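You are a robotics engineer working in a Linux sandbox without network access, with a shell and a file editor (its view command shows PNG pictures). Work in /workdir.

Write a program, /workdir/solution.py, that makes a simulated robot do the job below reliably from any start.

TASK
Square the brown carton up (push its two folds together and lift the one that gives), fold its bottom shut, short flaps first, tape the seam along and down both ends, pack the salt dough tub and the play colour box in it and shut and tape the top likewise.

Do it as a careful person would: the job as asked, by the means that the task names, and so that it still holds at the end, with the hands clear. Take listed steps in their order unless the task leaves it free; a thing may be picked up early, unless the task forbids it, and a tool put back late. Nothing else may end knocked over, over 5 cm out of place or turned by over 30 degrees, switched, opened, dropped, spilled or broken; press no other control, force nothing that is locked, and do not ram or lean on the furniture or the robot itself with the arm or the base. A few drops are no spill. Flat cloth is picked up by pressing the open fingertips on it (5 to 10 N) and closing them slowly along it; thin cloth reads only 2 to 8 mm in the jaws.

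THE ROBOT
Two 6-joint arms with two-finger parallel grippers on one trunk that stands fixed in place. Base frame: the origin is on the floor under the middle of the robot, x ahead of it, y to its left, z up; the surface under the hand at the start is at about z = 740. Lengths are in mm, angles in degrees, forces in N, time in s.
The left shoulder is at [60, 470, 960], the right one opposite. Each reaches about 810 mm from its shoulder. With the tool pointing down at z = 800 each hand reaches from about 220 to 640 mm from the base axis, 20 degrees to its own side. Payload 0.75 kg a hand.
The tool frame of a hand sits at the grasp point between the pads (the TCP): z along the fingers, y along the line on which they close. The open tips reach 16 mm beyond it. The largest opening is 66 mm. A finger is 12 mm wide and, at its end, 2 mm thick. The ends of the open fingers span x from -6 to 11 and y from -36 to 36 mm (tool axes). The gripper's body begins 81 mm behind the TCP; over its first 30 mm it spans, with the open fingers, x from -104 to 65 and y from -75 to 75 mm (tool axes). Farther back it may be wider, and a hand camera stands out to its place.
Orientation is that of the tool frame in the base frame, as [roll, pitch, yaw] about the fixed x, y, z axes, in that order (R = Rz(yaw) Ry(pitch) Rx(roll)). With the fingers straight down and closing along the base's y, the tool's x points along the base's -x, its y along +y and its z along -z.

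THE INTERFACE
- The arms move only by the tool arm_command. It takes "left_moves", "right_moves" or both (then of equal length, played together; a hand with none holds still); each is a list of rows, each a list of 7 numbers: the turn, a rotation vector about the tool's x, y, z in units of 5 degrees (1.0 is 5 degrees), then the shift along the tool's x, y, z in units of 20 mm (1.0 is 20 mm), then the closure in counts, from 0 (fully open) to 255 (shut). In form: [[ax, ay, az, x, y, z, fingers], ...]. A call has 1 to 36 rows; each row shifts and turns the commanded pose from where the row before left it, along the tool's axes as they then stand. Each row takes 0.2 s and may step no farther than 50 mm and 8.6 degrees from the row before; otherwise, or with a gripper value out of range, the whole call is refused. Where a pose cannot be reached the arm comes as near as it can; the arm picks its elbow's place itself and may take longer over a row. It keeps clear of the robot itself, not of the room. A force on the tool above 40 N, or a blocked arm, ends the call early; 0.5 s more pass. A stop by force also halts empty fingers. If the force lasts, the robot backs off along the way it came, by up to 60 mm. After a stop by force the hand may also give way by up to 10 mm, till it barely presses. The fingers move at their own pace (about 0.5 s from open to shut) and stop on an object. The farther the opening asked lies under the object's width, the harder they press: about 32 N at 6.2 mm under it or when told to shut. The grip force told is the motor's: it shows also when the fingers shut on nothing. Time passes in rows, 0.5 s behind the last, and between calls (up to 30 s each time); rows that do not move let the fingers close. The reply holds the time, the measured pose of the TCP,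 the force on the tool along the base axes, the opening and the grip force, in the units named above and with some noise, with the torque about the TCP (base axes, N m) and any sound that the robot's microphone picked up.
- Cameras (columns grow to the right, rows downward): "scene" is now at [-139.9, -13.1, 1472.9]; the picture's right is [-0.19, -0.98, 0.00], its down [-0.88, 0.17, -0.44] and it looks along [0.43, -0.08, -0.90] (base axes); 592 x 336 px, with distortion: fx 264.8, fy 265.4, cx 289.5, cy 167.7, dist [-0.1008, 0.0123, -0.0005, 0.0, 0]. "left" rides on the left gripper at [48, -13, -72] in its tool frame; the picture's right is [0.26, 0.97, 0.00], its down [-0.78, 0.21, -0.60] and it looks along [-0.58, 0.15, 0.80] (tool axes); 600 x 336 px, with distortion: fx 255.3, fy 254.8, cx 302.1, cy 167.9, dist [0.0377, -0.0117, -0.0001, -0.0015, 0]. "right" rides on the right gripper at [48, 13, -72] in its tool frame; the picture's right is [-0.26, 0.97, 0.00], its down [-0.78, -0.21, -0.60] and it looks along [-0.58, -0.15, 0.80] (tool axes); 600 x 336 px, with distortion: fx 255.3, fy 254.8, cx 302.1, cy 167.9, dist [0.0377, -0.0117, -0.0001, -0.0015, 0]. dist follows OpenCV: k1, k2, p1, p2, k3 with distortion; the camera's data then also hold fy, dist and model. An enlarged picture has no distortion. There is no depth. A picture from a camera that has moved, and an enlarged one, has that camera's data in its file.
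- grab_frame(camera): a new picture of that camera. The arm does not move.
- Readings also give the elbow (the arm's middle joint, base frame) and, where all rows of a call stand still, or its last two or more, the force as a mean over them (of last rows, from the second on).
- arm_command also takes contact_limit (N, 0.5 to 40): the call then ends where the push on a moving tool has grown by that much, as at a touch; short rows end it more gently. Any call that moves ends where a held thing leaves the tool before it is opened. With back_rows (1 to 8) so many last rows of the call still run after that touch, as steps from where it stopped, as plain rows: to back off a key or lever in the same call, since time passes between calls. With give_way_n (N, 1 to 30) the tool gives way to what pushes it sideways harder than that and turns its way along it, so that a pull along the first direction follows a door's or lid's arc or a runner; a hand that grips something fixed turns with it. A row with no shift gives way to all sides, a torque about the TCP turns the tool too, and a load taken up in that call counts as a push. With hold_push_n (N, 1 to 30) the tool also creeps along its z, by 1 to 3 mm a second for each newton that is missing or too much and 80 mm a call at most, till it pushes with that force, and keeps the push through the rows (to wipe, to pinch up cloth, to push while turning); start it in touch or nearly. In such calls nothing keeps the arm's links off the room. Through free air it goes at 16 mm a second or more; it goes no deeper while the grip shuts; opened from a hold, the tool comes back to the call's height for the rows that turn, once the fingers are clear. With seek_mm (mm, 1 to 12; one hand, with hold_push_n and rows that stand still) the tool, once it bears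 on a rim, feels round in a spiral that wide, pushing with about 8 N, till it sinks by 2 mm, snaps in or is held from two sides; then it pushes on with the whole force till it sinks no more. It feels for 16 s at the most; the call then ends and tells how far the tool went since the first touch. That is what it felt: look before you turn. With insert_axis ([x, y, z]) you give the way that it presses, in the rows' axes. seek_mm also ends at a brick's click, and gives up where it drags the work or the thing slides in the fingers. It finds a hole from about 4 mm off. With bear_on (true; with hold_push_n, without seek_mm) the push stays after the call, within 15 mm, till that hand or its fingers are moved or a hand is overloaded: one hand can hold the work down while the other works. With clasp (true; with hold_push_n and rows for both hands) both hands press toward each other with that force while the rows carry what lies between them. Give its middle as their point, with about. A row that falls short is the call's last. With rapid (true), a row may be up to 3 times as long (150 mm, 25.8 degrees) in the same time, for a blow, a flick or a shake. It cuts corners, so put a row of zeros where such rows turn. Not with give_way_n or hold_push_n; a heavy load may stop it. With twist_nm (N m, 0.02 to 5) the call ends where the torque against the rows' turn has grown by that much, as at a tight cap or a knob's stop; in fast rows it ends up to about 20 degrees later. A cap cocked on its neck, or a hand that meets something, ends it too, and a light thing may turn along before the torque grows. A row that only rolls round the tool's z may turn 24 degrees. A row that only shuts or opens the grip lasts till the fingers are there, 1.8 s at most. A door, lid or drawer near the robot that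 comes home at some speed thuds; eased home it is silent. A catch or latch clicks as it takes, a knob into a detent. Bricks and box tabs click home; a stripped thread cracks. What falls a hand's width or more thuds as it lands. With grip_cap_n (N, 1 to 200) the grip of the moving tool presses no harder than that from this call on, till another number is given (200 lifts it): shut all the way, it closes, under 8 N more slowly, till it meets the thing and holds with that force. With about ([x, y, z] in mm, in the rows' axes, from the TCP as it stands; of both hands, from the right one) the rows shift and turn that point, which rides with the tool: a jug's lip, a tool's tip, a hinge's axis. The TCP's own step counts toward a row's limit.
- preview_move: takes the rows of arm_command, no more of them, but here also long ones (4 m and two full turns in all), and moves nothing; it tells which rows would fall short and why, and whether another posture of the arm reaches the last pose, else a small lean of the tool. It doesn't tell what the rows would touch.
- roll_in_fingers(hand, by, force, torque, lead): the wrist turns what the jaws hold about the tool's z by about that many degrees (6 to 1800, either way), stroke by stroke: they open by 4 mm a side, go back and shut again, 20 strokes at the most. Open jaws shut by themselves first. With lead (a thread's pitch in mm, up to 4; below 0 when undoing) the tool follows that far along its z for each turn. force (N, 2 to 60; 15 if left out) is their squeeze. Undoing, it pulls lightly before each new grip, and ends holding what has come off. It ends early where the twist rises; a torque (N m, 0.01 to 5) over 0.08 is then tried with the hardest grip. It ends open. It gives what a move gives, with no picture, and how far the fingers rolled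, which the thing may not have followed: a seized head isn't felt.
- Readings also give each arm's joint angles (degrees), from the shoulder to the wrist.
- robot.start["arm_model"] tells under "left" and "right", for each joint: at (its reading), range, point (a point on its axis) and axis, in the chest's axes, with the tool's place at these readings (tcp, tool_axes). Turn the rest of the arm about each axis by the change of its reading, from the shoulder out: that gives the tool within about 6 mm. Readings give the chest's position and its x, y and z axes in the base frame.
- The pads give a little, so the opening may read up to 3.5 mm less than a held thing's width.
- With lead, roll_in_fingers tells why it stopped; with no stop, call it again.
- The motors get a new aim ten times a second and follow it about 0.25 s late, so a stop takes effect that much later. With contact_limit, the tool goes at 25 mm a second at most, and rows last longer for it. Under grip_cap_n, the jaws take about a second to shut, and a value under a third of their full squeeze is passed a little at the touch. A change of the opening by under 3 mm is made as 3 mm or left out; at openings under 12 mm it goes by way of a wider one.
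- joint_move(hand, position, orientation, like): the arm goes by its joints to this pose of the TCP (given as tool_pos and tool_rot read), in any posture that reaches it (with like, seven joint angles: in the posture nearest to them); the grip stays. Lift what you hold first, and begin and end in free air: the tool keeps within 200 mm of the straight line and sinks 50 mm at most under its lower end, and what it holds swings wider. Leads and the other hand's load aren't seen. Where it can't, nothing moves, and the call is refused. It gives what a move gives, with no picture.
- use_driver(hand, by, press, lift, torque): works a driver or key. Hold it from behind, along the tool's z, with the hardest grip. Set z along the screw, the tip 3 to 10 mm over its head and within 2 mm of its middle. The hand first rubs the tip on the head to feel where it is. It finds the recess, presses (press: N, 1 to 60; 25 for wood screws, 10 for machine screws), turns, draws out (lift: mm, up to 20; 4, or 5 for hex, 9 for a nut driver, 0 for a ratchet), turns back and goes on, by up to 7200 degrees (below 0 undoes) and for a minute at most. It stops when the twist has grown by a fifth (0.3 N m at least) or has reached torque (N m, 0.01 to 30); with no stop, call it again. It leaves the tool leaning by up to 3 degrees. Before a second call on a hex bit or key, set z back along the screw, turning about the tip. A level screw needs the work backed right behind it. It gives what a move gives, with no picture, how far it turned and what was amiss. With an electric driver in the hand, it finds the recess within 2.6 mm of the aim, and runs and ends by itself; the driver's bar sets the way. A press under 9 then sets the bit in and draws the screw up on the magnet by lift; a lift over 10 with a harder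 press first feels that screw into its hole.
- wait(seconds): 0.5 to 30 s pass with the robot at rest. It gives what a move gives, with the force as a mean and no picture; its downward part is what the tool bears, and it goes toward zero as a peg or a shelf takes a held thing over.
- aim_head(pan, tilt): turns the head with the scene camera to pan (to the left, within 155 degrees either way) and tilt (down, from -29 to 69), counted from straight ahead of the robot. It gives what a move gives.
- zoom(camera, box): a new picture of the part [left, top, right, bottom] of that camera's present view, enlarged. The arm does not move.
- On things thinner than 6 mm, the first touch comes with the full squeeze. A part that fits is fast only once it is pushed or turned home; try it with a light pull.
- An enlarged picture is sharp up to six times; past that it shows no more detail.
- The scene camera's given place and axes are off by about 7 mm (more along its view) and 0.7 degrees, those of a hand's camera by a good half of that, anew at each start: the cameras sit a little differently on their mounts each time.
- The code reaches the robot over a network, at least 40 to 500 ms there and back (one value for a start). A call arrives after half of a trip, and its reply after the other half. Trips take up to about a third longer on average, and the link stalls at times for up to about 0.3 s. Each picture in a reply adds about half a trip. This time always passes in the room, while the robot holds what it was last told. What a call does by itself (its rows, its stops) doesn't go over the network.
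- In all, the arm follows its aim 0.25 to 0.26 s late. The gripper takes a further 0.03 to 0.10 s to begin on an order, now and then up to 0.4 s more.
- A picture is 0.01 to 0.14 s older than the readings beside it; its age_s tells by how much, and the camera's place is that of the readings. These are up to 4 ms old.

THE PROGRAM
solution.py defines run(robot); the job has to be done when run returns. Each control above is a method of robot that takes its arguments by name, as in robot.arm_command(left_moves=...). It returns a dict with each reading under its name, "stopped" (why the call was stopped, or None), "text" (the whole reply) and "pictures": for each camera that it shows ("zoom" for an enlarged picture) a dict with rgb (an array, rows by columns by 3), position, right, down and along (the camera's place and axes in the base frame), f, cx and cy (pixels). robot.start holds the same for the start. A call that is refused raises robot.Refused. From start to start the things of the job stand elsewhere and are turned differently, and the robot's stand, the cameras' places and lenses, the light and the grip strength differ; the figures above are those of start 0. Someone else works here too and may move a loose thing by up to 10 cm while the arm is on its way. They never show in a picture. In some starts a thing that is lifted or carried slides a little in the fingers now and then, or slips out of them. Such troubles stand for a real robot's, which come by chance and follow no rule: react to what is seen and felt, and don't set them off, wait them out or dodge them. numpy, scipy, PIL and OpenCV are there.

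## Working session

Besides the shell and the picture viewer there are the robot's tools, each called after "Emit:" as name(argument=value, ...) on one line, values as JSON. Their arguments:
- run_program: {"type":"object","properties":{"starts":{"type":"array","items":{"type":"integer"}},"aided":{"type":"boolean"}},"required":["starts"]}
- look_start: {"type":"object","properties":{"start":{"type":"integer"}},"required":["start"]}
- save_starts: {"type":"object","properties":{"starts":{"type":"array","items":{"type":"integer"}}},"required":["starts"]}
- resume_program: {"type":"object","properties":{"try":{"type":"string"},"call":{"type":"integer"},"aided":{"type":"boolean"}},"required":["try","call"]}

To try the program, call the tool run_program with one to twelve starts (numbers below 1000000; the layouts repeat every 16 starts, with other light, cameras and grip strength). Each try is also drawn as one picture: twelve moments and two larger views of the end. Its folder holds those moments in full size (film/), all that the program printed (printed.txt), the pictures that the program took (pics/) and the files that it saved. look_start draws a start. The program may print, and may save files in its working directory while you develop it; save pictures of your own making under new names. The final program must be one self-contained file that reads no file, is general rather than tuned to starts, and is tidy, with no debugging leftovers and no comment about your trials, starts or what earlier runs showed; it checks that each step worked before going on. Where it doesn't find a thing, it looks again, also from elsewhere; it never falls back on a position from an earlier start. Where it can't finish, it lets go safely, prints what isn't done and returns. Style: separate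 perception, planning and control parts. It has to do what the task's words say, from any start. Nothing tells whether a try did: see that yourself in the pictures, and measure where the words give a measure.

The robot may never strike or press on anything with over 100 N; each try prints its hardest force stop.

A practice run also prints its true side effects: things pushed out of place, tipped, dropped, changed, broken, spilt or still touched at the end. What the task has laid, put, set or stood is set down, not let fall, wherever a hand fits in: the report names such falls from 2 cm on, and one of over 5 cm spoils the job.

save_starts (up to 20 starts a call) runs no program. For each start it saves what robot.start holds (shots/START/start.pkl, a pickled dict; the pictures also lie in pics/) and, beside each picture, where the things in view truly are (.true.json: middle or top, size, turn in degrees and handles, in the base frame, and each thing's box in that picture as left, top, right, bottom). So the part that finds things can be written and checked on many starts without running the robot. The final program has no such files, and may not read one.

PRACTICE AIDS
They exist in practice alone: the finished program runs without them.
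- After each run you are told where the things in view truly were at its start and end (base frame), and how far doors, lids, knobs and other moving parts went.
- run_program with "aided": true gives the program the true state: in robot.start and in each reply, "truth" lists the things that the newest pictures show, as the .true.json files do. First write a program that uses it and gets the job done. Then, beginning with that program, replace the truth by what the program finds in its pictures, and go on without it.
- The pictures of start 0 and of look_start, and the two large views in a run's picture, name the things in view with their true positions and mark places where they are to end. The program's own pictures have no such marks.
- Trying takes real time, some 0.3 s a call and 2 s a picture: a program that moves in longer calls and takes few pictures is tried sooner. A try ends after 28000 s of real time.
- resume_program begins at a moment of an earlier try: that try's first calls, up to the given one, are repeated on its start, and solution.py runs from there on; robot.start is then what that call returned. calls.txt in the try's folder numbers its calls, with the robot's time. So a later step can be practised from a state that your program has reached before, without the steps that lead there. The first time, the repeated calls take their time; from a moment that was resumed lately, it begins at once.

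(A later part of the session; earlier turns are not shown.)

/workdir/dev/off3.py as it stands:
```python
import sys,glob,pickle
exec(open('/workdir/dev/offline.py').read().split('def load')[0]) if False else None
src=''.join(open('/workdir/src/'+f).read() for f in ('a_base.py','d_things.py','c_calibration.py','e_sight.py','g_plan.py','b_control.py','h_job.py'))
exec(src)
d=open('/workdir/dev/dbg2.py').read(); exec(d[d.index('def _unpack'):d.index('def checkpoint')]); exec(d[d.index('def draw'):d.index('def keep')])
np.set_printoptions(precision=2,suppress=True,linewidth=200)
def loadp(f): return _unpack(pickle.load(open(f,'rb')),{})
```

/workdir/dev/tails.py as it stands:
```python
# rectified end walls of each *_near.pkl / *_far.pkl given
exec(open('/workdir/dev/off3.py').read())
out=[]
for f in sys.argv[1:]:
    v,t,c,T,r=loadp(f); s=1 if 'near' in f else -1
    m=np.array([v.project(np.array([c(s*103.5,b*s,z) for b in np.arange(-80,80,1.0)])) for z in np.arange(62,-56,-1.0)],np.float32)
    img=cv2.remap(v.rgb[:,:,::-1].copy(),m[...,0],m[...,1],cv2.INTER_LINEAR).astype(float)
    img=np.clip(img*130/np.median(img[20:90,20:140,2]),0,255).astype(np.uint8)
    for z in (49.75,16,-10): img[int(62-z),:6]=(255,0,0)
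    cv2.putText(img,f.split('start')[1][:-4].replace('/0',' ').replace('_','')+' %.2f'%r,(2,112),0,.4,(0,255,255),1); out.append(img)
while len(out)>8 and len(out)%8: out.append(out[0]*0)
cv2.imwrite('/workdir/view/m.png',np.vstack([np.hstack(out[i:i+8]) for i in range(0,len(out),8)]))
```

```bash
cd /workdir && for a in "209 590 608" "215 597 615" "212 541 559"; do set -- $a; echo == $1; python3 dev/rec.py 148_start$1 $2 $3 rkg | cut -c1-150; done; python3 dev/tails.py runs/148_start209/0626_near.pkl runs/148_start215/0633_near.pkl runs/148_start212/0577_near.pkl runs/143_start118/*near.pkl
```

```text
== 209
590 roll_on_top:2134 B322,-112,790,134 R7,1,248 e2,0,0 F-3,5,1 K14,6,58 G338,-124,999 y-19 t94  rip
591 roll_on_top:2134 B322,-112,790,134 R67,3,248 e3,0,0 F-4,4,4 K55,6,58 G299,-84,1001 y-28 t94  rip, rip
592 roll_on_top:2134 B322,-112,790,134 R134,2,241 e-1,-1,0 F-6,4,4 K83,5,58 G258,-42,1001 y-37 t94  rip
593 roll_on_top:2134 B322,-112,790,134 R190,4,218 e4,0,2 F-9,6,1 K87,6,58 G223,-9,989 y-39 t94
594 roll_on_top:2134 B322,-112,790,134 R226,6,187 e5,2,3 F-10,6,2 K87,7,57 G200,13,970 y-40 t94
595 roll_on_top:2134 B322,-112,790,134 R233,5,186 e2,0,1 F-13,7,2 K95,7,56 G196,19,970 y-41 t94  rip
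596 roll_on_top:2134 B322,-112,790,134 R247,9,184 e7,4,0 F-9,6,0 K110,10,53 G183,27,967 y-40 t94
597 tape_near_end:2172 B322,-112,790,134 R275,7,162 e2,3,0 F-17,9,-5 K130,12,39 G166,47,947 y-41 t92
598 tape_near_end:2173 B322,-112,790,134 R273,5,161 e0,0,0 F-11,7,-3 K128,9,39 G168,48,946 y-41 t93
599 tape_near_end:2174 B322,-112,790,134 R262,1,162 e-5,-4,-2 F19,-11,-7 K115,6,41 G179,43,946 y-42 t92
600 tape_near_end:2176 B322,-112,790,134 R257,2,168 e-2,-2,-2 F20,-10,-7 K109,7,48 G181,38,950 y-41 t91  rip
601 tape_near_end:2176 B322,-112,790,134 R253,4,172 e0,-1,-2 F21,-8,-5 K105,8,52 G184,36,953 y-40 t91
602 tape_near_end:2182 B322,-112,790,134 R251,3,149 e0,-1,-1 F6,0,0 K104,7,28 G186,36,929 y-39 t91
603 tape_near_end:2184 B322,-112,790,134 R251,3,129 e0,-1,-1 F6,0,0 K104,8,9 G186,36,909 y-39 t91
604 lay_tape:2193 B322,-112,790,134 R273,4,134 e1,-1,-1 F-2,1,-3 K131,8,9 G170,51,913 y-39 t92
605 lay_tape:2193 B322,-112,790,134 R274,3,171 e-1,-2,-2 F7,-4,-7 K156,7,22 G167,54,941 y-37 t93
606 lay_tape:2193 B322,-112,790,134 R231,2,264 e-2,-2,-3 F12,-9,-3 K164,7,86 G191,30,1022 y-33 t94
607 lay_tape:2195 B322,-112,790,134 R231,3,264 e-2,-2,-3 F11,-7,-4 K164,8,87 G191,30,1022 y-33 t94
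608 rest:1586 B322,-112,790,134 R231,2,264 e-2,-2,-3 F10,-6,-2 K164,8,87 G191,30,1022 y-33 t94
== 215
597 roll_on_top:2134 B366,-114,790,135? R123,-7,241 e-2,-3,0 F-6,6,2 K74,-3,65 G302,-46,1000 y-46 t90  rip, rip
598 roll_on_top:2134 B366,-114,790,135? R177,-6,219 e2,-2,2 F-8,6,1 K79,-4,64 G267,-14,989 y-45 t91
599 roll_on_top:2134 B366,-114,790,135? R211,-5,192 e3,-2,4 F-10,7,2 K80,-3,64 G244,7,971 y-45 t92
600 roll_on_top:2134 B366,-114,790,135? R219,-6,190 e1,-2,3 F-9,7,3 K88,-3,63 G238,13,970 y-45 t92  rip
601 roll_on_top:2134 B366,-114,790,135? R230,-5,190 e3,-1,2 F-10,8,1 K99,-1,62 G230,19,969 y-45 t92
602 roll_on_top:2134 B366,-114,790,135? R241,-2,181 e5,2,-6 F-11,7,-4 K112,3,52 G220,26,959 y-46 t91
603 tape_near_end:2172 B366,-114,790,135? R255,-6,167 e0,-2,2 F-12,8,-3 K117,1,47 G213,37,948 y-46 t90
604 tape_near_end:2173 B366,-114,790,135? R254,-3,160 e0,1,-5 F14,-11,-8 K113,3,43 G213,35,942 y-45 t89
605 tape_near_end:2173 B366,-114,790,135? R255,-4,165 e1,0,0 F1,-1,-10 K116,0,47 G213,37,946 y-45 t90
606 tape_near_end:2174 B366,-114,790,135? R250,-3,169 e1,1,2 F16,-9,-7 K111,1,50 G216,33,950 y-45 t89  rip
607 tape_near_end:2176 B366,-114,790,135? R246,-5,175 e-2,-1,3 F8,-2,-10 K106,1,59 G220,31,955 y-45 t88
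608 tape_near_end:2176 B366,-114,790,135? R241,-6,183 e-2,-2,6 F17,-8,-5 K100,0,67 G224,29,962 y-44 t89  rip
609 tape_near_end:2182 B366,-114,790,135? R248,-5,174 e8,-1,22 F10,-1,9 K105,-7,60 G219,33,956 y-44 t90
610 tape_near_end:2184 B366,-114,790,135? R256,-4,162 e16,0,30 F14,-2,12 K112,-11,49 G212,38,948 y-43 t90
611 lay_tape:2193 B366,-114,790,135? R255,-5,143 e1,-1,5 F-11,9,-3 K121,-1,19 G212,36,923 y-47 t89
612 lay_tape:2193 B366,-114,790,135? R256,-5,177 e-1,0,2 F14,-11,-5 K146,0,31 G209,38,949 y-48 t89
613 lay_tape:2193 B366,-114,790,135? R215,-3,268 e-2,1,1 F9,-8,-4 K153,2,96 G234,13,1029 y-50 t88
614 lay_tape:2195 B366,-114,790,135? R215,-3,268 e-2,1,1 F6,-6,-4 K153,3,96 G234,13,1029 y-50 t88
615 rest:1586 B366,-114,790,135? R215,-3,268 e-2,1,1 F8,-6,-5 K153,3,96 G234,13,1030 y-50 t88
== 212
541 roll_on_top:2134 B346,-122,790,132? R74,-5,250 e2,-1,0 F-5,5,8 K60,-1,58 G321,-93,1001 y-49 t90  rip, rip
542 roll_on_top:2134 B346,-122,790,132? R141,-2,240 e-1,0,-3 F-7,5,4 K87,2,55 G281,-51,1000 y-49 t90  rip
543 roll_on_top:2134 B346,-122,790,132? R197,0,213 e3,1,-1 F-8,6,3 K90,1,53 G249,-17,986 y-48 t90
544 roll_on_top:2134 B346,-122,790,132? R233,2,181 e3,2,-2 F-12,8,2 K90,2,51 G227,6,966 y-48 t90
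545 roll_on_top:2134 B346,-122,790,132? R239,1,180 e-1,1,-3 F-13,7,2 K97,2,50 G223,11,965 y-49 t91
546 roll_on_top:2134 B346,-122,790,132? R248,2,180 e0,1,-3 F-13,8,2 K106,2,50 G216,18,965 y-49 t91  rip
547 roll_on_top:2134 B346,-122,790,132? R263,7,170 e5,7,-13 F-14,8,-4 K123,10,37 G203,26,951 y-48 t90
548 tape_near_end:2172 B346,-122,790,132? R281,4,155 e1,3,-6 F-17,10,-5 K133,8,30 G195,41,939 y-48 t89
549 tape_near_end:2173 B346,-122,790,132? R280,1,160 e1,0,0 F-16,9,-4 K132,2,37 G197,43,945 y-48 t90
550 tape_near_end:2174 B346,-122,790,132? R269,-3,161 e-4,-4,-2 F13,-7,-7 K120,-1,39 G207,37,945 y-48 t90
551 tape_near_end:2176 B346,-122,790,132? R264,-2,167 e-2,-3,-1 F22,-10,-6 K113,0,47 G211,33,949 y-47 t89  rip
552 tape_near_end:2176 B346,-122,790,132? R259,-1,172 e0,-2,0 F22,-9,-4 K109,1,51 G213,30,952 y-46 t89
553 tape_near_end:2182 B346,-122,790,132? R258,0,149 e1,-1,0 F9,-1,-1 K108,1,27 G214,29,928 y-46 t89  rip
554 tape_near_end:2184 B346,-122,790,132? R258,0,127 e1,-1,-1 F8,0,-1 K108,2,6 G214,29,907 y-46 t89  rip, snap
555 lay_tape:2193 B346,-122,790,132? R280,1,136 e1,-1,0 F-16,9,-3 K135,2,9 G198,45,914 y-46 t90
556 lay_tape:2193 B346,-122,790,132? R280,0,169 e-1,-1,-6 F8,-4,-8 K158,3,20 G196,48,939 y-46 t90
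557 lay_tape:2193 B346,-122,790,132? R238,-2,267 e0,-2,-2 F14,-11,-1 K168,1,88 G218,24,1024 y-44 t91  snap
558 lay_tape:2195 B346,-122,790,132? R238,-2,268 e-1,-2,-2 F13,-10,-2 K169,1,88 G219,24,1024 y-44 t91
559 rest:1586 B346,-122,790,132? R238,-2,268 e-1,-2,-2 F13,-9,-2 K169,1,88 G219,24,1024 y-44 t91
```

View /workdir/view/m.png

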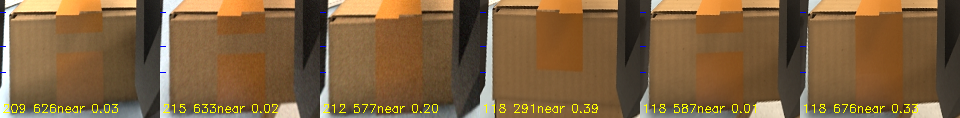

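```bash
cd /workdir; cat dev/pass.py | head -40
```

```text
"""pass.py run first last: taping rows; aim/est in the believed carton's frame, true roller in the true carton's frame"""
import sys; sys.path.insert(0,'/workdir/dev')
from rec import *
from scipy.optimize import least_squares
def unit(v): return v/np.linalg.norm(v)
def true_gun(g,Rt):
    c=np.array(g['centre']); h=np.array(g['handles'][0]); best=None
    for s in (1,-1):
        y=Rt[:,1]*s; x=unit(c-h); x=unit(x-y*(x@y)); R0=np.column_stack([x,y,np.cross(x,y)])
        turn=lambda w:Rotation.from_rotvec(np.radians(w)).as_matrix()
        def res(w):
            R=turn(w)@R0
            return np.r_[R@np.array([-93,-18,0])-(h-c),np.degrees(np.arccos(np.clip(R[2,2],-1,1)))-g['tilt'],(R[:,1]-y)*3]
        r=least_squares(res,np.zeros(3)+.01)
        if best is None or r.cost<best[0]: best=(r.cost,turn(r.x)@R0)
    return c,best[1]
run,a,b=sys.argv[1],int(sys.argv[2]),int(sys.argv[3]); T={}; last=None
for r in load(run):
    if 'brown carton' in r['truth']: T={k:v for k,v in T.items() if 'carton' not in k or 'flap' in k}
    T.update(r['truth'])
    if not a<=r['n']<=b or not r['hold'] or r['name']!='arm_command': continue
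    p0,R0=r['carton']; m=r['arms']['right']; l=r['arms']['left']; hp,hR=r['hold']; K=lambda p,R:R0.T@(p+R@hR.T@(np.array([141.5,-50.5,0])-hp)-p0)
    lean=lambda R:np.degrees(np.arcsin(-(R@hR.T)[:,0]@R0[:,0]))
    key=I(K(m['ap'],m['aR'])[::2])+I(m['push'])
    if key==last and not r['heard']: continue
    last=key
    s=f"{r['n']} aim{I(K(m['ap'],m['aR'])[::2])}/{lean(m['aR']):.0f} p{I((R0.T@m['push'])[::2])} est{I(K(m['p'],m['R']))} Fz{m['F'][2]:.0f} M{-R0[:,1]@m['T']:.1f} o{m['op']:.1f}"
    g=r['truth'].get('red tape gun')
    if g:
        c,R=true_gun(g,m['R']); bp,bR=box(T); z=R.T@m['R'][:,2]
        s+=f" true{I(bR.T@(c+R@np.array([141.5,-50.5,0])-bp))}/{np.degrees(np.arcsin(-R[:,0]@bR[:,0])):.0f} side{np.degrees(np.arcsin(-R[:,0]@bR[:,1])):.0f} skew{np.degrees(np.arcsin(R[:,2]@bR[:,0])):.0f} roll{np.degrees(np.arcsin(R[2,2])):.0f} b{np.degrees(np.arctan2(z[0],-z[2])):.0f}"
    print(s,r['heard'][:5],'STOP' if r['stopped'] else '')
```

```bash
cd /workdir && for a in "148_start209 595 605" "148_start209 686 697" "148_start215 601 612" "148_start212 546 556" "143_start118 557 567"; do echo == $a; python3 dev/pass.py $a | cut -c1-130; done
```

```text
== 148_start209 595 605
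595 aim82,57/58 p1,-9 est87,-1,55 Fz2 M-0.6 o21.7 true89,-13,62/58 side4 skew-3 roll-4 b54  rip 
596 aim91,57/58 p1,-9 est103,2,52 Fz-0 M-0.1 o21.7 true107,-9,57/56 side5 skew-3 roll-4 b55  
597 aim120,39/60 p0,0 est123,4,38 Fz-5 M0.6 o21.7 true127,-8,41/59 side4 skew-4 roll-2 b55  
599 aim114,41/60 p-3,0 est107,-2,40 Fz-7 M0.5 o21.7 true117,-14,39/58 side4 skew-3 roll-2 b55  
600 aim105,47/60 p-6,0 est102,0,47 Fz-7 M0.7 o22.0 true115,-10,40/57 side4 skew-4 roll-1 b54  rip 
601 aim100,51/60 p-6,0 est98,1,51 Fz-5 M0.8 o22.4 true115,-14,41/55 side5 skew-6 roll-1 b56  
602 aim98,27/60 p-6,0 est97,0,27 Fz0 M0.7 o22.6 true116,-17,16/54 side6 skew-7 roll-1 b56  
603 aim98,7/60 p-6,0 est97,0,8 Fz-0 M0.7 o22.6 true116,-17,-4/54 side6 skew-7 roll-1 b56  
604 aim124,7/58 p0,0 est123,0,8 Fz-3 M0.2 o22.6 true142,-17,-3/52 side6 skew-6 roll-2 b56  
605 aim150,22/48 p0,0 est149,-1,21 Fz-7 M0.3 o22.6 true170,-16,13/42 side6 skew-5 roll-3 b56  
== 148_start209 686 697
686 aim107,47/60 p-6,0 est103,-3,55 Fz-4 M0.5 o21.7 true108,-7,56/59 side-0 skew0 roll0 b51  
687 aim101,51/60 p-6,0 est80,-6,60 Fz-4 M0.0 o21.7 true85,-9,60/60 side-2 skew2 roll1 b51  
688 aim120,57/60 p0,0 est119,0,62 Fz-5 M0.5 o21.7 true124,-2,62/59 side-1 skew1 roll0 b51  
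689 aim120,33/60 p0,0 est120,-1,38 Fz-0 M0.1 o21.7 true125,-4,38/59 side-0 skew1 roll-1 b51  
691 aim114,35/60 p-3,0 est109,-1,35 Fz-7 M0.4 o21.7 true114,-7,35/59 side-1 skew1 roll0 b51  rip 
692 aim107,41/60 p-6,0 est105,1,41 Fz-6 M0.7 o22.0 true113,-4,36/57 side-1 skew-0 roll1 b51  
693 aim103,45/60 p-6,0 est102,2,44 Fz-6 M0.7 o22.2 true114,-2,36/56 side-0 skew-1 roll2 b52  
694 aim102,27/60 p-6,0 est101,1,28 Fz-1 M0.6 o22.4 true116,-8,17/55 side1 skew-2 roll1 b53  rip 
695 aim102,7/60 p-6,0 est100,1,7 Fz-1 M0.7 o22.4 true114,-8,-4/55 side1 skew-2 roll1 b53  rip, 
696 aim124,7/58 p0,0 est124,0,9 Fz-4 M0.4 o22.4 true138,-10,-1/53 side2 skew-3 roll1 b53  
697 aim150,22/48 p0,0 est150,0,20 Fz-8 M0.3 o22.4 true167,-8,13/43 side1 skew-2 roll-0 b53  
== 148_start215 601 612
601 aim97,64/58 p1,-9 est104,-3,61 Fz1 M-0.4 o21.8 true99,1,60/57 side-0 skew2 roll-2 b48  
602 aim106,64/58 p1,-8 est117,1,51 Fz-4 M0.3 o21.8 true114,4,47/55 side-0 skew1 roll-1 b49  
603 aim120,46/60 p0,0 est121,-1,46 Fz-3 M0.5 o21.8 true119,3,42/59 side-1 skew1 roll-0 b49  
606 aim114,48/60 p-3,0 est115,0,49 Fz-7 M0.5 o21.8 true114,3,44/59 side0 skew-1 roll1 b49  rip 
607 aim113,54/60 p-6,0 est110,-1,58 Fz-10 M0.9 o22.1 true114,3,46/57 side-0 skew-1 roll2 b49  
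608 aim108,58/60 p-6,0 est105,-2,66 Fz-5 M0.6 o22.1 true110,0,53/57 side1 skew-1 roll1 b49  rip 
609 aim105,34/60 p-6,0 est110,-9,59 Fz9 M-0.2 o21.8 true109,-2,53/61 side1 skew-1 roll-0 b47  
610 aim105,14/60 p-6,0 est117,-13,48 Fz12 M-0.9 o22.1 true110,-2,52/65 side2 skew-2 roll-0 b46  
611 aim124,14/58 p0,0 est125,-2,18 Fz-3 M0.3 o21.8 true123,7,14/57 side-1 skew1 roll1 b47  
612 aim150,29/48 p0,0 est150,-1,30 Fz-5 M0.2 o21.8 true149,9,26/47 side-2 skew2 roll1 b46  
== 148_start212 546 556
546 aim93,54/58 p1,-9 est94,1,49 Fz2 M-0.8 o22.1 true95,2,59/59 side-0 skew1 roll-1 b49  rip 
547 aim102,54/58 p1,-8 est111,8,36 Fz-4 M0.2 o21.8 true117,7,39/55 side-0 skew0 roll0 b49  
548 aim120,36/60 p0,0 est121,6,29 Fz-5 M0.6 o21.8 true127,4,32/59 side0 skew-1 roll1 b50  
550 aim114,38/60 p-3,0 est108,-3,38 Fz-7 M0.6 o21.8 true115,-3,40/59 side-0 skew0 roll0 b50  
551 aim106,44/60 p-6,0 est101,-2,46 Fz-6 M0.7 o22.1 true115,-4,39/57 side1 skew-2 roll1 b50  rip 
552 aim99,48/60 p-6,0 est97,-1,50 Fz-4 M0.8 o22.7 true115,-5,39/55 side1 skew-3 roll1 b51  
553 aim97,24/60 p-6,0 est96,-1,26 Fz-1 M0.9 o22.7 true116,-5,14/54 side2 skew-3 roll1 b51  rip 
554 aim97,4/60 p-6,0 est96,0,5 Fz-1 M1.0 o22.7 true114,-5,-6/55 side1 skew-3 roll1 b51  rip, 
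555 aim124,7/58 p0,0 est123,-1,8 Fz-3 M0.4 o22.7 true142,-5,-3/52 side2 skew-2 roll-0 b51  
556 aim150,22/48 p0,0 est146,0,19 Fz-8 M0.2 o22.7 true167,-5,11/43 side1 skew-2 roll-0 b51  
== 143_start118 557 567
557 aim120,42/60 p0,0 est121,0,41 Fz-3 M0.5 o21.8 true124,2,40/59 side-0 skew0 roll0 b48  
560 aim114,44/60 p-3,0 est110,-2,49 Fz-6 M0.6 o21.8 true114,2,46/59 side-0 skew0 roll0 b48  rip 
561 aim108,50/60 p-6,0 est106,-1,54 Fz-5 M1.0 o22.0 true114,1,45/57 side1 skew-1 roll0 b48  
562 aim104,54/60 p-6,0 est100,-3,62 Fz-4 M0.7 o22.0 true108,-1,53/57 side1 skew-1 roll0 b48  rip 
563 aim100,30/60 p-6,0 est105,-10,56 Fz10 M-0.2 o21.8 true109,-2,53/60 side2 skew-1 roll-1 b46  
564 aim100,10/60 p-6,0 est113,-15,46 Fz15 M-0.8 o22.0 true110,-3,51/64 side2 skew-2 roll-1 b45  
565 aim124,10/58 p0,0 est124,-2,14 Fz-3 M0.4 o21.8 true128,7,12/57 side-2 skew1 roll1 b46  
566 aim150,25/48 p0,0 est149,-1,27 Fz-6 M0.1 o21.8 true153,8,24/47 side-2 skew1 roll1 b46  
567 aim160,90/30 p0,0 est156,-2,92 Fz-3 M0.2 o21.8 true161,9,91/29 side-2 skew1 roll2 b46  
```

```bash
cd /workdir && diff -r src bak/src_147 && echo same && wc -l src/* && grep -n "def \|^class " src/h_job.py
```

```text
same
   189 src/a_base.py
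   219 src/b_control.py
   142 src/c_calibration.py
    95 src/d_things.py
   365 src/e_sight.py
   462 src/g_plan.py
   875 src/h_job.py
    14 src/z_run.py
  2361 total
10:class Job:
13:    def __init__(self, robot):
20:    def persist(self, attempt, tries, trouble, *arms):
34:    def back_off(self, *arms):
55:    def give_up(self):
65:    def calibrate(self):
82:    def survey(self):
91:    def room(self, *without, carton=None):
95:    def find(self, thing):
110:    def rest(self, *arms):
121:    def pick(self, arm, thing, bites):
143:    def holds(self, arm, thing):
146:    def check_hold(self, arm, thing):
150:    def let_go(self, arm, opening=66):
155:    def set_down(self, arm, pose):
160:    def packing_station(self, thing, place):
165:    def park(self, thing):
167:        def attempt(count):
176:            def ease(spot):
192:    def make_room(self):
198:    def slide_carton(self):
202:        def attempt(_):
223:    def lift_fold(self, place, angle, height):
245:        def squeeze(angle, force):
271:    def overbend(self, place, angle, furthest):
299:    def square_up(self):
303:        def attempt(count):
322:    def raise_carton(self, place, goal):
342:    def stand_up(self):
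346:        def attempt(count):
358:    def felt(self, arm):
362:    def drag(self, arm, side, goal):
376:    def leave_flap(self, arm, side, angle):
381:    def crease_short_flaps(self, lower):
396:    def fold_short_flaps(self):
400:        def near(angle, reach, force=0.0):
405:        def far(angle, reach, force=0.0, across=-36, tilt=None, lean=0):
425:    def fold_long_flaps(self):
429:        def shut_finger(angle, reach, force=0.0):
434:        def outer_finger(angle, reach, force=0.0):
467:    def flaps_held(self):
470:    def hold_flaps(self, lower):
483:    def fold_flaps(self, lower):
485:        def attempt(count):
498:    def topple_gun(self, gun):
506:    def fetch_gun(self, gun):
526:    def find_gun(self):
528:        def attempt(_):
545:    def grip_gun(self):
564:    def take_gun(self):
576:    def show_gun(self):
591:    def return_gun(self):
608:    def tidy_gun(self):
610:        def attempt(count):
618:    def roll(self, along, height, lean, forward=0.0, down=0.0, step=6):
628:    def catch_tape(self):
646:    def tape_far_edge(self, light, firm):
660:    def roll_on_top(self, along, top, lean, force):
669:    def make_way(self):
681:    def tape_seam(self, wall, top):
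694:    def tape_near_end(self, top):
715:    def lay_tape(self):
727:    def ready_gun(self, lower):
729:        def attempt(_):
740:    def taped(self):
752:    def tape(self, lower):
754:        def attempt(_):
764:    def clasp(self, clasp, share=0.0, out=0.0, rise=0.0, drift=None, **options):
772:    def spread(self, clasp):
777:    def carry(self, route):
800:    def see_carton(self, upper, lower, *elsewhere):
809:    def bring(self, station, upper, lower, leeway=0.0):
811:        def attempt(count):
825:    def flip(self):
829:        def attempt(count):
838:    def stow(self, thing):
854:    def pack(self, thing):
856:        def attempt(count):
867:    def steps(self):
```

```bash
cd /workdir && cat src/h_job.py | sed -n 1,420p
```

```text
# ======================================================================== the job

GRIP_FORCE = 20
# The jaws' openings that tell that a thing is held.
WIDTHS = {TUB: (46, 60), BOX: (37, 51), GUN: (16, 28), FALLEN_GUN: (16, 28), FLAT_CARTON: (0.8, 9)}


class Job:
    """The steps of the job, each with its check."""

    def __init__(self, robot):
        self.rig = Rig(robot)
        self.left, self.right = self.arms = self.rig.left, self.rig.right
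        self.eyes = Eyes(self.rig)
        self.places, self.carton, self.floor = {}, None, {self.left: 0.0, self.right: 0.0}
        self.taken, self.gun_home, self.gun_fell, self.hold = {}, None, False, None

    def persist(self, attempt, tries, trouble, *arms):
        """Repeat an attempt till it tells that its aim is reached. After a stop, these hands or both back off first."""
        stopped = False
        for count in range(tries):
            try:
                if stopped:
                    self.back_off(*(arms or self.arms))
                    stopped = False
                if attempt(count):
                    return
            except Stopped:
                stopped = True
        raise Failed(trouble)

    def back_off(self, *arms):
        """Put back whatever these hands hold, and take them to rest."""
        ways = {arm: -Z if arm.push[2] < -7 else arm.aim.R[:, 2] for arm in arms}
        for arm in arms:
            thing, grip = self.taken.get(arm, (None, None))
            if thing is GUN and self.holds(arm, GUN):
                self.return_gun()
                continue
            arm.push, self.gun_fell = np.zeros(3), self.gun_fell or thing is GUN
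            if thing in (TUB, BOX) and self.holds(arm, thing):
                lift = max(arm.aim.p[2] + 40, TABLE + LID + RIM + 60) - grip.p[2]
                self.rig.move({arm: arm.aim + (grip.p[2] + lift - arm.aim.p[2]) * Z}, step=15)
                self.rig.travel({arm: grip + lift * Z}, step=20)
                self.set_down(arm, grip)
            elif thing in (FLAT_CARTON, FALLEN_GUN):
                self.rig.touch(arm, 15)
            if thing is not None:
                self.let_go(arm, min(66, arm.opening + 14))
        self.rig.move({arm: arm.aim - 30 * ways[arm] for arm in arms}, step=15)
        self.rest(*arms)

    def give_up(self):
        """Let go of everything safely, as far as that can be done."""
        for _ in range(3):
            try:
                return self.back_off(*self.arms)
            except (Failed, self.rig.robot.Refused):
                continue

    # ---- getting to know the room

    def calibrate(self):
        """Take pictures from many sides, to learn where the hands and the cameras truly are."""
        rig, eyes = self.rig, self.eyes
        for arm in self.arms:
            rig.swing(arm, posture(arm.hand, ASIDE))
        rig.call('aim_head', pan=0, tilt=52)
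        shots = [eyes.shot('scene', (x, y, x + 210, y + 119)) for x, y in ((190, 60), (190, 140), (60, 80), (320, 90))]
        for shift in (0, 6):
            for arm in self.arms:
                for q in VIEWPOINTS:
                    rig.swing(arm, posture(arm.hand, q - vec(shift, shift, 0, 0, 0, 0)))
                    shots.append(eyes.shot(arm.hand))
                rig.swing(arm, posture(arm.hand, ASIDE))
            if eyes.calibrate(shots):
                return rig.set_zeros(eyes.calibration)
        raise Failed('the cameras show too little to place the hands by')

    def survey(self):
        for thing in (FLAT_CARTON, GUN, TUB, BOX):
            self.find(thing)
        self.map = self.eyes.table_map(self.places)
        self.eyes.note_backdrop(self.map)
        self.stations = Stations(self.room(*self.places), self.places[GUN])
        for arm in self.arms:
            self.rig.swing(arm, REST[arm.hand])

    def room(self, *without, carton=None):
        places = {thing: place for thing, place in self.places.items() if thing not in without}
        return Room(self.map, places, carton or self.carton)

    def find(self, thing):
        """Find a thing on the table: from the head, and failing that from the hands."""
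        place = self.eyes.find(thing, near=self.places.get(thing))
        for arm, q in product(self.arms, VIEWPOINTS[[4, 5]]):
            if place is None and arm not in self.taken and not arm.push.any():
                back = arm.aim
                self.rig.grip(arm, OPEN)
                self.rig.swing(arm, posture(arm.hand, q))
                place = self.eyes.find(thing, arm.hand) or self.eyes.find(thing)
                self.rig.swing(arm, back)
        if place is None:
            raise Failed(f'the {thing.name} is not to be seen')
        self.places[thing] = place
        return place

    def rest(self, *arms):
        """Raise these hands and take them out of the head's sight of the work."""
        for arm in arms:
            arm.push, arm.trim = np.zeros(3), np.zeros(6)
        self.rig.move({arm: arm.aim + max(0, (930 if self.carton else 900) - arm.aim(TIP)[2]) * Z for arm in arms})
        self.rig.travel({arm: REST[arm.hand] for arm in arms})
        for arm in arms:
            self.rig.resync(arm)

    # ---- taking and setting down the tub and the box

    def pick(self, arm, thing, bites):
        """Grip the tub or the box where it stands. Gives the bite that was taken."""
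        rig, place = self.rig, self.places[thing]
        arm.closure = OPEN
        for _ in range(4):
            ease, bite, yaw = best_grip(self.room(thing, FLAT_CARTON), arm.hand, thing, place, bites)
            if ease < -16:
                raise Stopped(f'the {thing.name} stands out of reach')
            rig.travel({arm: bite.viewpoint(place, yaw)})
            before, place = place, self.eyes.find(thing, arm.hand, place) or self.find(thing)
            self.places[thing] = place
            if np.linalg.norm(place.p - before.p) < 15:
                break
        grip = bite.grip(place, yaw + wrap(heading(place) - heading(before), 180))
        rig.move({arm: [grip + HOVER, grip + 45 * Z]})
        rig.move({arm: grip}, step=5, contact_limit=20)
        rig.settle(arm)
        self.taken[arm] = thing, grip
        rig.grip(arm, SHUT, grip_cap_n=GRIP_FORCE)
        self.check_hold(arm, thing)
        return bite

    def holds(self, arm, thing):
        return WIDTHS[thing][0] < arm.opening < WIDTHS[thing][1]

    def check_hold(self, arm, thing):
        if not self.holds(arm, thing):
            raise Stopped(f'the {thing.name} is not in the hand')

    def let_go(self, arm, opening=66):
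        arm.push, arm.load = np.zeros(3), Load()
        self.rig.grip(arm, closure(opening), grip_cap_n=200)
        self.taken.pop(arm, None)

    def set_down(self, arm, pose):
        """Lower what the hand holds till it stands."""
        self.rig.move({arm: pose + 12 * Z}, step=12)
        self.rig.touch(arm, 28)

    def packing_station(self, thing, place):
        """The best place for the open carton while a thing is packed from where it stands, and the ease of that."""
        ease = lambda carton: packing_ease(self.room(thing, FLAT_CARTON, carton=carton), thing, place)
        return first_good([self.stations.packing + vec(0, -shift, LID) for shift in (0, 20, 40, 55)], ease, 11)

    def park(self, thing):
        """Stand the tub or the box where the left hand can take it for packing, and out of the way till then."""
        def attempt(count):
            place, room, slack = self.find(thing), self.room(thing, FLAT_CARTON), 5 * count
            out_of_the_way = self.carton is not None or parking_margin(room, self.stations, thing, place) > 2 - slack
            if out_of_the_way and self.packing_station(thing, place)[1] > max(1, 5 - slack):
                return True
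            arm = first_good(self.arms, lambda arm: best_grip(room, arm.hand, thing, place, PARKING[thing])[0], 0)[0]
            bite = self.pick(arm, thing, PARKING[thing])
            place, room = self.places[thing], self.room(thing)

            def ease(spot):
                setting = best_grip(room, arm.hand, thing, spot, [bite])[0] + 5
                if arm is self.right or setting < 0:
                    return setting
                return min(setting, self.packing_station(thing, spot)[1])
            spot = first_good(spots(room, self.stations, thing, place, midway=arm is self.right) + [place], ease, 10)[0]
            grip = bite.grip(spot, best_grip(room, arm.hand, thing, spot, [bite])[2])
            lift = carrying_height(self.room(thing, FLAT_CARTON), thing, place, spot) * Z
            self.rig.move({arm: arm.aim + lift}, step=15)
            self.rig.travel({arm: grip + lift}, step=20)
            self.set_down(arm, grip)
            self.places[thing] = spot
            self.let_go(arm)
            self.rest(arm)
        self.persist(attempt, 7, f'the {thing.name} cannot be moved out of the way')

    def make_room(self):
        self.park(TUB)
        self.park(BOX)

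    # ---- squaring the carton up

    def slide_carton(self):
        """Slide the flat carton, under the fingertips, to where both hands can work on it."""
        rig, goal = self.rig, self.stations.squaring

        def attempt(_):
            place = self.find(FLAT_CARTON)
            if np.linalg.norm(place.p - goal.p) < 18 and abs(wrap(heading(place))) < 5:
                return True
            room = self.room(FLAT_CARTON)
            route = sliding_route(room, place, goal)
            grips = {rig.arms[hand]: grip for hand, grip in sliding_grips(room, [place] + route).items()}
            for arm in grips:
                arm.closure = OPEN
            rig.travel({arm: place * grip + 120 * Z for arm, grip in grips.items()})
            rig.move({arm: place * grip + 15 * Z for arm, grip in grips.items()})
            if all(rig.touch(arm, 30) for arm in grips):
                grips = {arm: grip + (arm.aim.p - (place * grip).p) * Z for arm, grip in grips.items()}
                for pose in route:
                    for arm, grip in grips.items():
                        way = (pose * grip).p - arm.aim.p
                        arm.push = (way / max(np.linalg.norm(way), 5) * 4.5 - 11 * Z) / len(grips)
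                    rig.move({arm: pose * grip for arm, grip in grips.items()}, step=8, spin=2, ease=False)
            self.rest(*grips)
        self.persist(attempt, 7, 'the flat carton cannot be slid into reach of both hands')

    def lift_fold(self, place, angle, height):
        """Push the carton's two folds together and lift the right one. Gives its place once its walls stand."""
        rig, left, right = self.rig, self.left, self.right
        left.closure, right.closure = SHUT, OPEN
        floor = {left: 0.0, right: 0.0}
        prop = lambda y, rise=0.0, angle=0.0: fold_prop(place, y, floor[left] + rise, angle)
        lifter = lambda angle, out=0.0, rise=0.0: fold_lifter(place, angle, height, out, floor[right] + rise)
        rig.travel({left: prop(125, 170), right: lifter(angle, 14, 170 - raised(angle)[2])})
        rig.move({left: prop(115, 22), right: lifter(angle, 14, 14)})
        for arm, point in [(left, TIP), (right, OUTER)][:2 if angle == FLAT else 1]:
            rig.touch(arm, 40)
            floor[arm] = self.floor[arm] = arm.point(point)[2] - TABLE
        left.push = -3 * Z
        wanted = lifter(angle)(OUTER)[2]
        for _ in range(4):
            rig.move({left: prop(106), right: [lifter(angle, 14, -6), lifter(angle, 14), lifter(angle, 7)]}, step=8)
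            error = right.point(OUTER)[2] - wanted
            if abs(error) < 0.5:
                break
            floor[right] -= error
        rig.move({left: prop(LENGTH / 2), right: lifter(angle)}, step=8)

        def squeeze(angle, force):
            way = unit(LENGTH * Y - raised(angle)) * force
            left.push = place.R @ vec(0, -way[1], -3)
            right.push = place.R @ (way - np.interp(angle, (20, 45), (0, 1.5)) * Z)
            rig.move({left: [prop(LENGTH / 2, angle=angle)] * 2, right: [lifter(angle)] * 2}, step=8, spin=3)
            span = lambda one, other: np.linalg.norm(one(TIP) - other(OUTER))
            return span(left.pose, right.pose) - span(left.aim, right.aim)

        squeeze(angle, 3)
        first, path = squeeze(angle, 6), [angle]
        place = place + place.R @ Y * (place.inverse()(left.point())[1] - LENGTH / 2 - 1)
        for place in between([place, self.stations.squaring], 15, 3) if angle != FLAT else ():
            squeeze(angle, 6)
        for step, force in (stage for stage in SQUEEZE if stage[0] > angle):
            path.append(step)
            if not -16 < squeeze(step, force) < first + (5.5 if step <= 30 else 20):
                break
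        else:
            return place
        for step in sorted(set(path[:-1]), reverse=True):
            squeeze(step, 4)
        left.push, right.push = np.zeros(3), np.zeros(3)
        rig.move({left: left.aim + place.R @ vec(0, 8, 16), right: right.aim - place.R @ Y * 15}, step=6)
        rig.move({left: left.aim + place.R @ vec(0, 70, 150), right: right.aim + 120 * Z})
        return None

    def overbend(self, place, angle, furthest):
        """Lean the walls far past upright by a fingertip on top, so that they spring back to square."""
        rig, left, right = self.rig, self.left, self.right
        propped, right.closure = left.push.any(), OPEN
        top = lambda angle, rise: top_presser(place, angle, rise)
        if not propped:
            rig.travel({right: top(angle, 60)})
            rig.move({right: top(angle, 12)})
        right.push = place.R @ vec(0, 2, -4)
        rig.move({right: top(angle, -2)}, step=4, spin=2)
        rise = right.point(INNER)[2] - top(angle, 0)(INNER)[2]
        right.push = place.R @ vec(0, 2, -8)
        rig.move({right: [top(angle, rise + 3), top(angle, rise), top(angle, rise)]})
        lacking = np.clip(10 - right.force[2], 0, 7)
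        if propped:
            rig.press(right, place.R @ vec(0, 3, -11 - lacking))
            left.push = np.zeros(3)
            rig.move({left: left.aim + place.R @ vec(0, 28, 30), right: top(97, rise)}, step=6, spin=2)
            rig.move({left: [left.aim + place.R @ shift for shift in (vec(0, 22, 60), vec(0, 115, 170))]})
        for step in np.linspace(97, furthest, 6):
            force = np.interp(step, (100, 140), (8 + lacking, 4))
            right.push = place.R @ vec(0, np.interp(step, (90, 120), (2.5, 0)), -force)
            rig.move({right: top(step, rise)}, step=8, spin=3)
        rig.call('wait', seconds=6)
        right.push = np.zeros(3)
        rig.move({right: [top(step, rise + 0.15 * (furthest - step)) for step in np.linspace(furthest, 100, 4)[1:]]
                  + [top(95, 35)]}, step=10, spin=4)

    def square_up(self):
        """Open the flat carton to a tube, and see that its walls stay square by themselves."""
        heights, furthest = (6.1, 6.9, 5.3, 7.7, 6.1, 4.5, 6.9, 5.3, 8.5, 6.1), 141

        def attempt(count):
            nonlocal furthest
            place, angle = self.eyes.tube(self.places[FLAT_CARTON])
            if place is None or angle < 13:
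                self.slide_carton()
                place, angle = self.places[FLAT_CARTON], FLAT
            self.places[FLAT_CARTON] = place
            if abs(angle - 90) < 6:
                return True
            if angle < 76:
                place, angle = self.lift_fold(place, angle, heights[count] if angle == FLAT else -2), 87
            else:
                furthest += 0.8 * (90 - angle)
            if place is not None:
                self.places[FLAT_CARTON] = place
                self.overbend(place, angle, furthest)
            self.rest(*self.arms)
        self.persist(attempt, len(heights), 'the carton does not stay square')

    def raise_carton(self, place, goal):
        """Take the lying carton by its upper bottom flap and stand it on its head."""
        rig, arm = self.rig, self.right
        level = as_standing(place) * flap_pinch()
        grip = level.turned(place.R @ Y * 18, level(TIP))
        arm.closure = OPEN
        rig.swing(arm, grip - 60 * grip.R[:, 2] + 90 * Z)
        rig.move({arm: grip - 50 * grip.R[:, 2]})
        rig.settle(arm)
        rig.move({arm: grip}, step=10)
        self.taken[arm] = FLAT_CARTON, grip
        rig.grip(arm, SHUT)
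        self.check_hold(arm, FLAT_CARTON)
        rig.move({arm: [pose * flap_pinch() for pose in raising_route(place, goal)]}, step=12, spin=4)
        rig.settle(arm)
        rig.move({arm: goal * flap_pinch()}, step=4)
        self.let_go(arm, 27)
        rig.move({arm: arm.aim + 55 * Z})
        self.rest(arm)

    def stand_up(self):
        """Stand the squared carton at the taping station with its bottom up."""
        goal = self.stations.taping + RIM * Z

        def attempt(count):
            if count:
                self.carton = self.eyes.carton(goal, OPEN_END, OPEN_END)
                if self.carton is not None:
                    return True
                self.square_up()
            self.raise_carton(self.places[FLAT_CARTON], goal)
        self.persist(attempt, 5, 'the carton does not stand up')
        del self.places[FLAT_CARTON]

    # ---- folding the flaps

    def felt(self, arm):
        """The carton's place, at the height at which this hand has felt the table."""
        return self.carton + self.floor[arm] * Z

    def drag(self, arm, side, goal):
        """Pinch the open carton's short flap at its +x or -x end, and draw the carton by it to a goal."""
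        rig, start = self.rig, self.felt(arm)
        arm.closure = OPEN
        rig.travel({arm: short_flap_pinch(start, side, 0, 105)})
        rig.move({arm: short_flap_pinch(start, side, 0, 40)}, step=12)
        rig.settle(arm)
        self.taken[arm] = FLAT_CARTON, arm.aim
        rig.grip(arm, SHUT)
        self.check_hold(arm, FLAT_CARTON)
        self.carton = upright(*goal.p[:2], heading(goal), self.carton.p[2])
        route = between([start, self.felt(arm)], 30, 9)
        rig.move({arm: [short_flap_pinch(place, side, 0, 42) for place in route]}, step=8, spin=2.5)

    def leave_flap(self, arm, side, angle):
        self.let_go(arm, 40)
        clear = short_flap_pinch(self.felt(arm), side, angle, 90)
        self.rig.move({arm: [clear, clear + 30 * Z]})

    def crease_short_flaps(self, lower):
        """Pinch each short flap and bend it part way in: so it folds easily and keeps the open tube from shearing."""
        rig, arm = self.rig, self.right
        goal = self.stations.taping * upright(0, 0, -5 * (lower == OPEN_END))
        for side in (-1, 1):
            pinch = lambda angle: short_flap_pinch(self.felt(arm), side, angle, 40)
            self.drag(arm, side, goal)
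            arm.push = -8 * Z
            rig.move({arm: [pinch(angle) for angle in (0, 15, 30, 45)]}, step=8, spin=4)
            rig.call('wait', seconds=5)
            rig.move({arm: pinch(CREASED_END[0])}, step=8, spin=4)
            rig.press(arm, np.zeros(3))
            self.leave_flap(arm, side, CREASED_END[0])
        self.rest(arm)

    def fold_short_flaps(self):
        """Fold both short flaps in: the far one till it stays, while the left hand goes on holding the near one."""
        rig, left, right, carton = self.rig, self.left, self.right, self.carton

        def near(angle, reach, force=0.0):
            point, way = short_flap(1, angle, reach, -WIDTH / 2)
            left.push = carton.R @ way * force
            return at(self.felt(left)(point - 2 * way), leaning(carton, np.interp(angle, (0, 60), (35, 30)), 0, -Y))

        def far(angle, reach, force=0.0, across=-36, tilt=None, lean=0):
            point, way = short_flap(-1, angle, reach, across)
            right.push = carton.R @ way * force
            tilt = np.interp(angle, (0, 90), (40, 25)) if tilt is None else tilt
            return at(self.felt(right)(point), leaning(carton, -tilt, lean, X))

        left.closure, right.closure = OPEN, SHUT
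        rig.travel({left: near(-35, 45) + 60 * Z, right: far(-35, 45) + 60 * Z})
        rig.move({left: near(-25, 45), right: far(-25, 45)})
        rig.settle(left, right)
        for angle, reach in ((0, 45), (20, 44), (40, 42), (60, 39), (80, 36), (93, 34)):
            force = SHORT_CREASE / reach * np.clip(0.2 + (angle - CREASED_END[0]) / 20, 0, 1)
            rig.move({left: near(angle, reach, force), right: far(angle, reach, force)}, step=8)
        for angle, across, tilt, lean in ((115, -26, 15, 4), (135, -18, 7, 8), (152, -15, 3, 10)):
            rig.move({right: far(angle, 38, SHORT_CREASE / 38, across, tilt, lean)}, step=5, spin=4)
        rig.call('wait', seconds=6)
```

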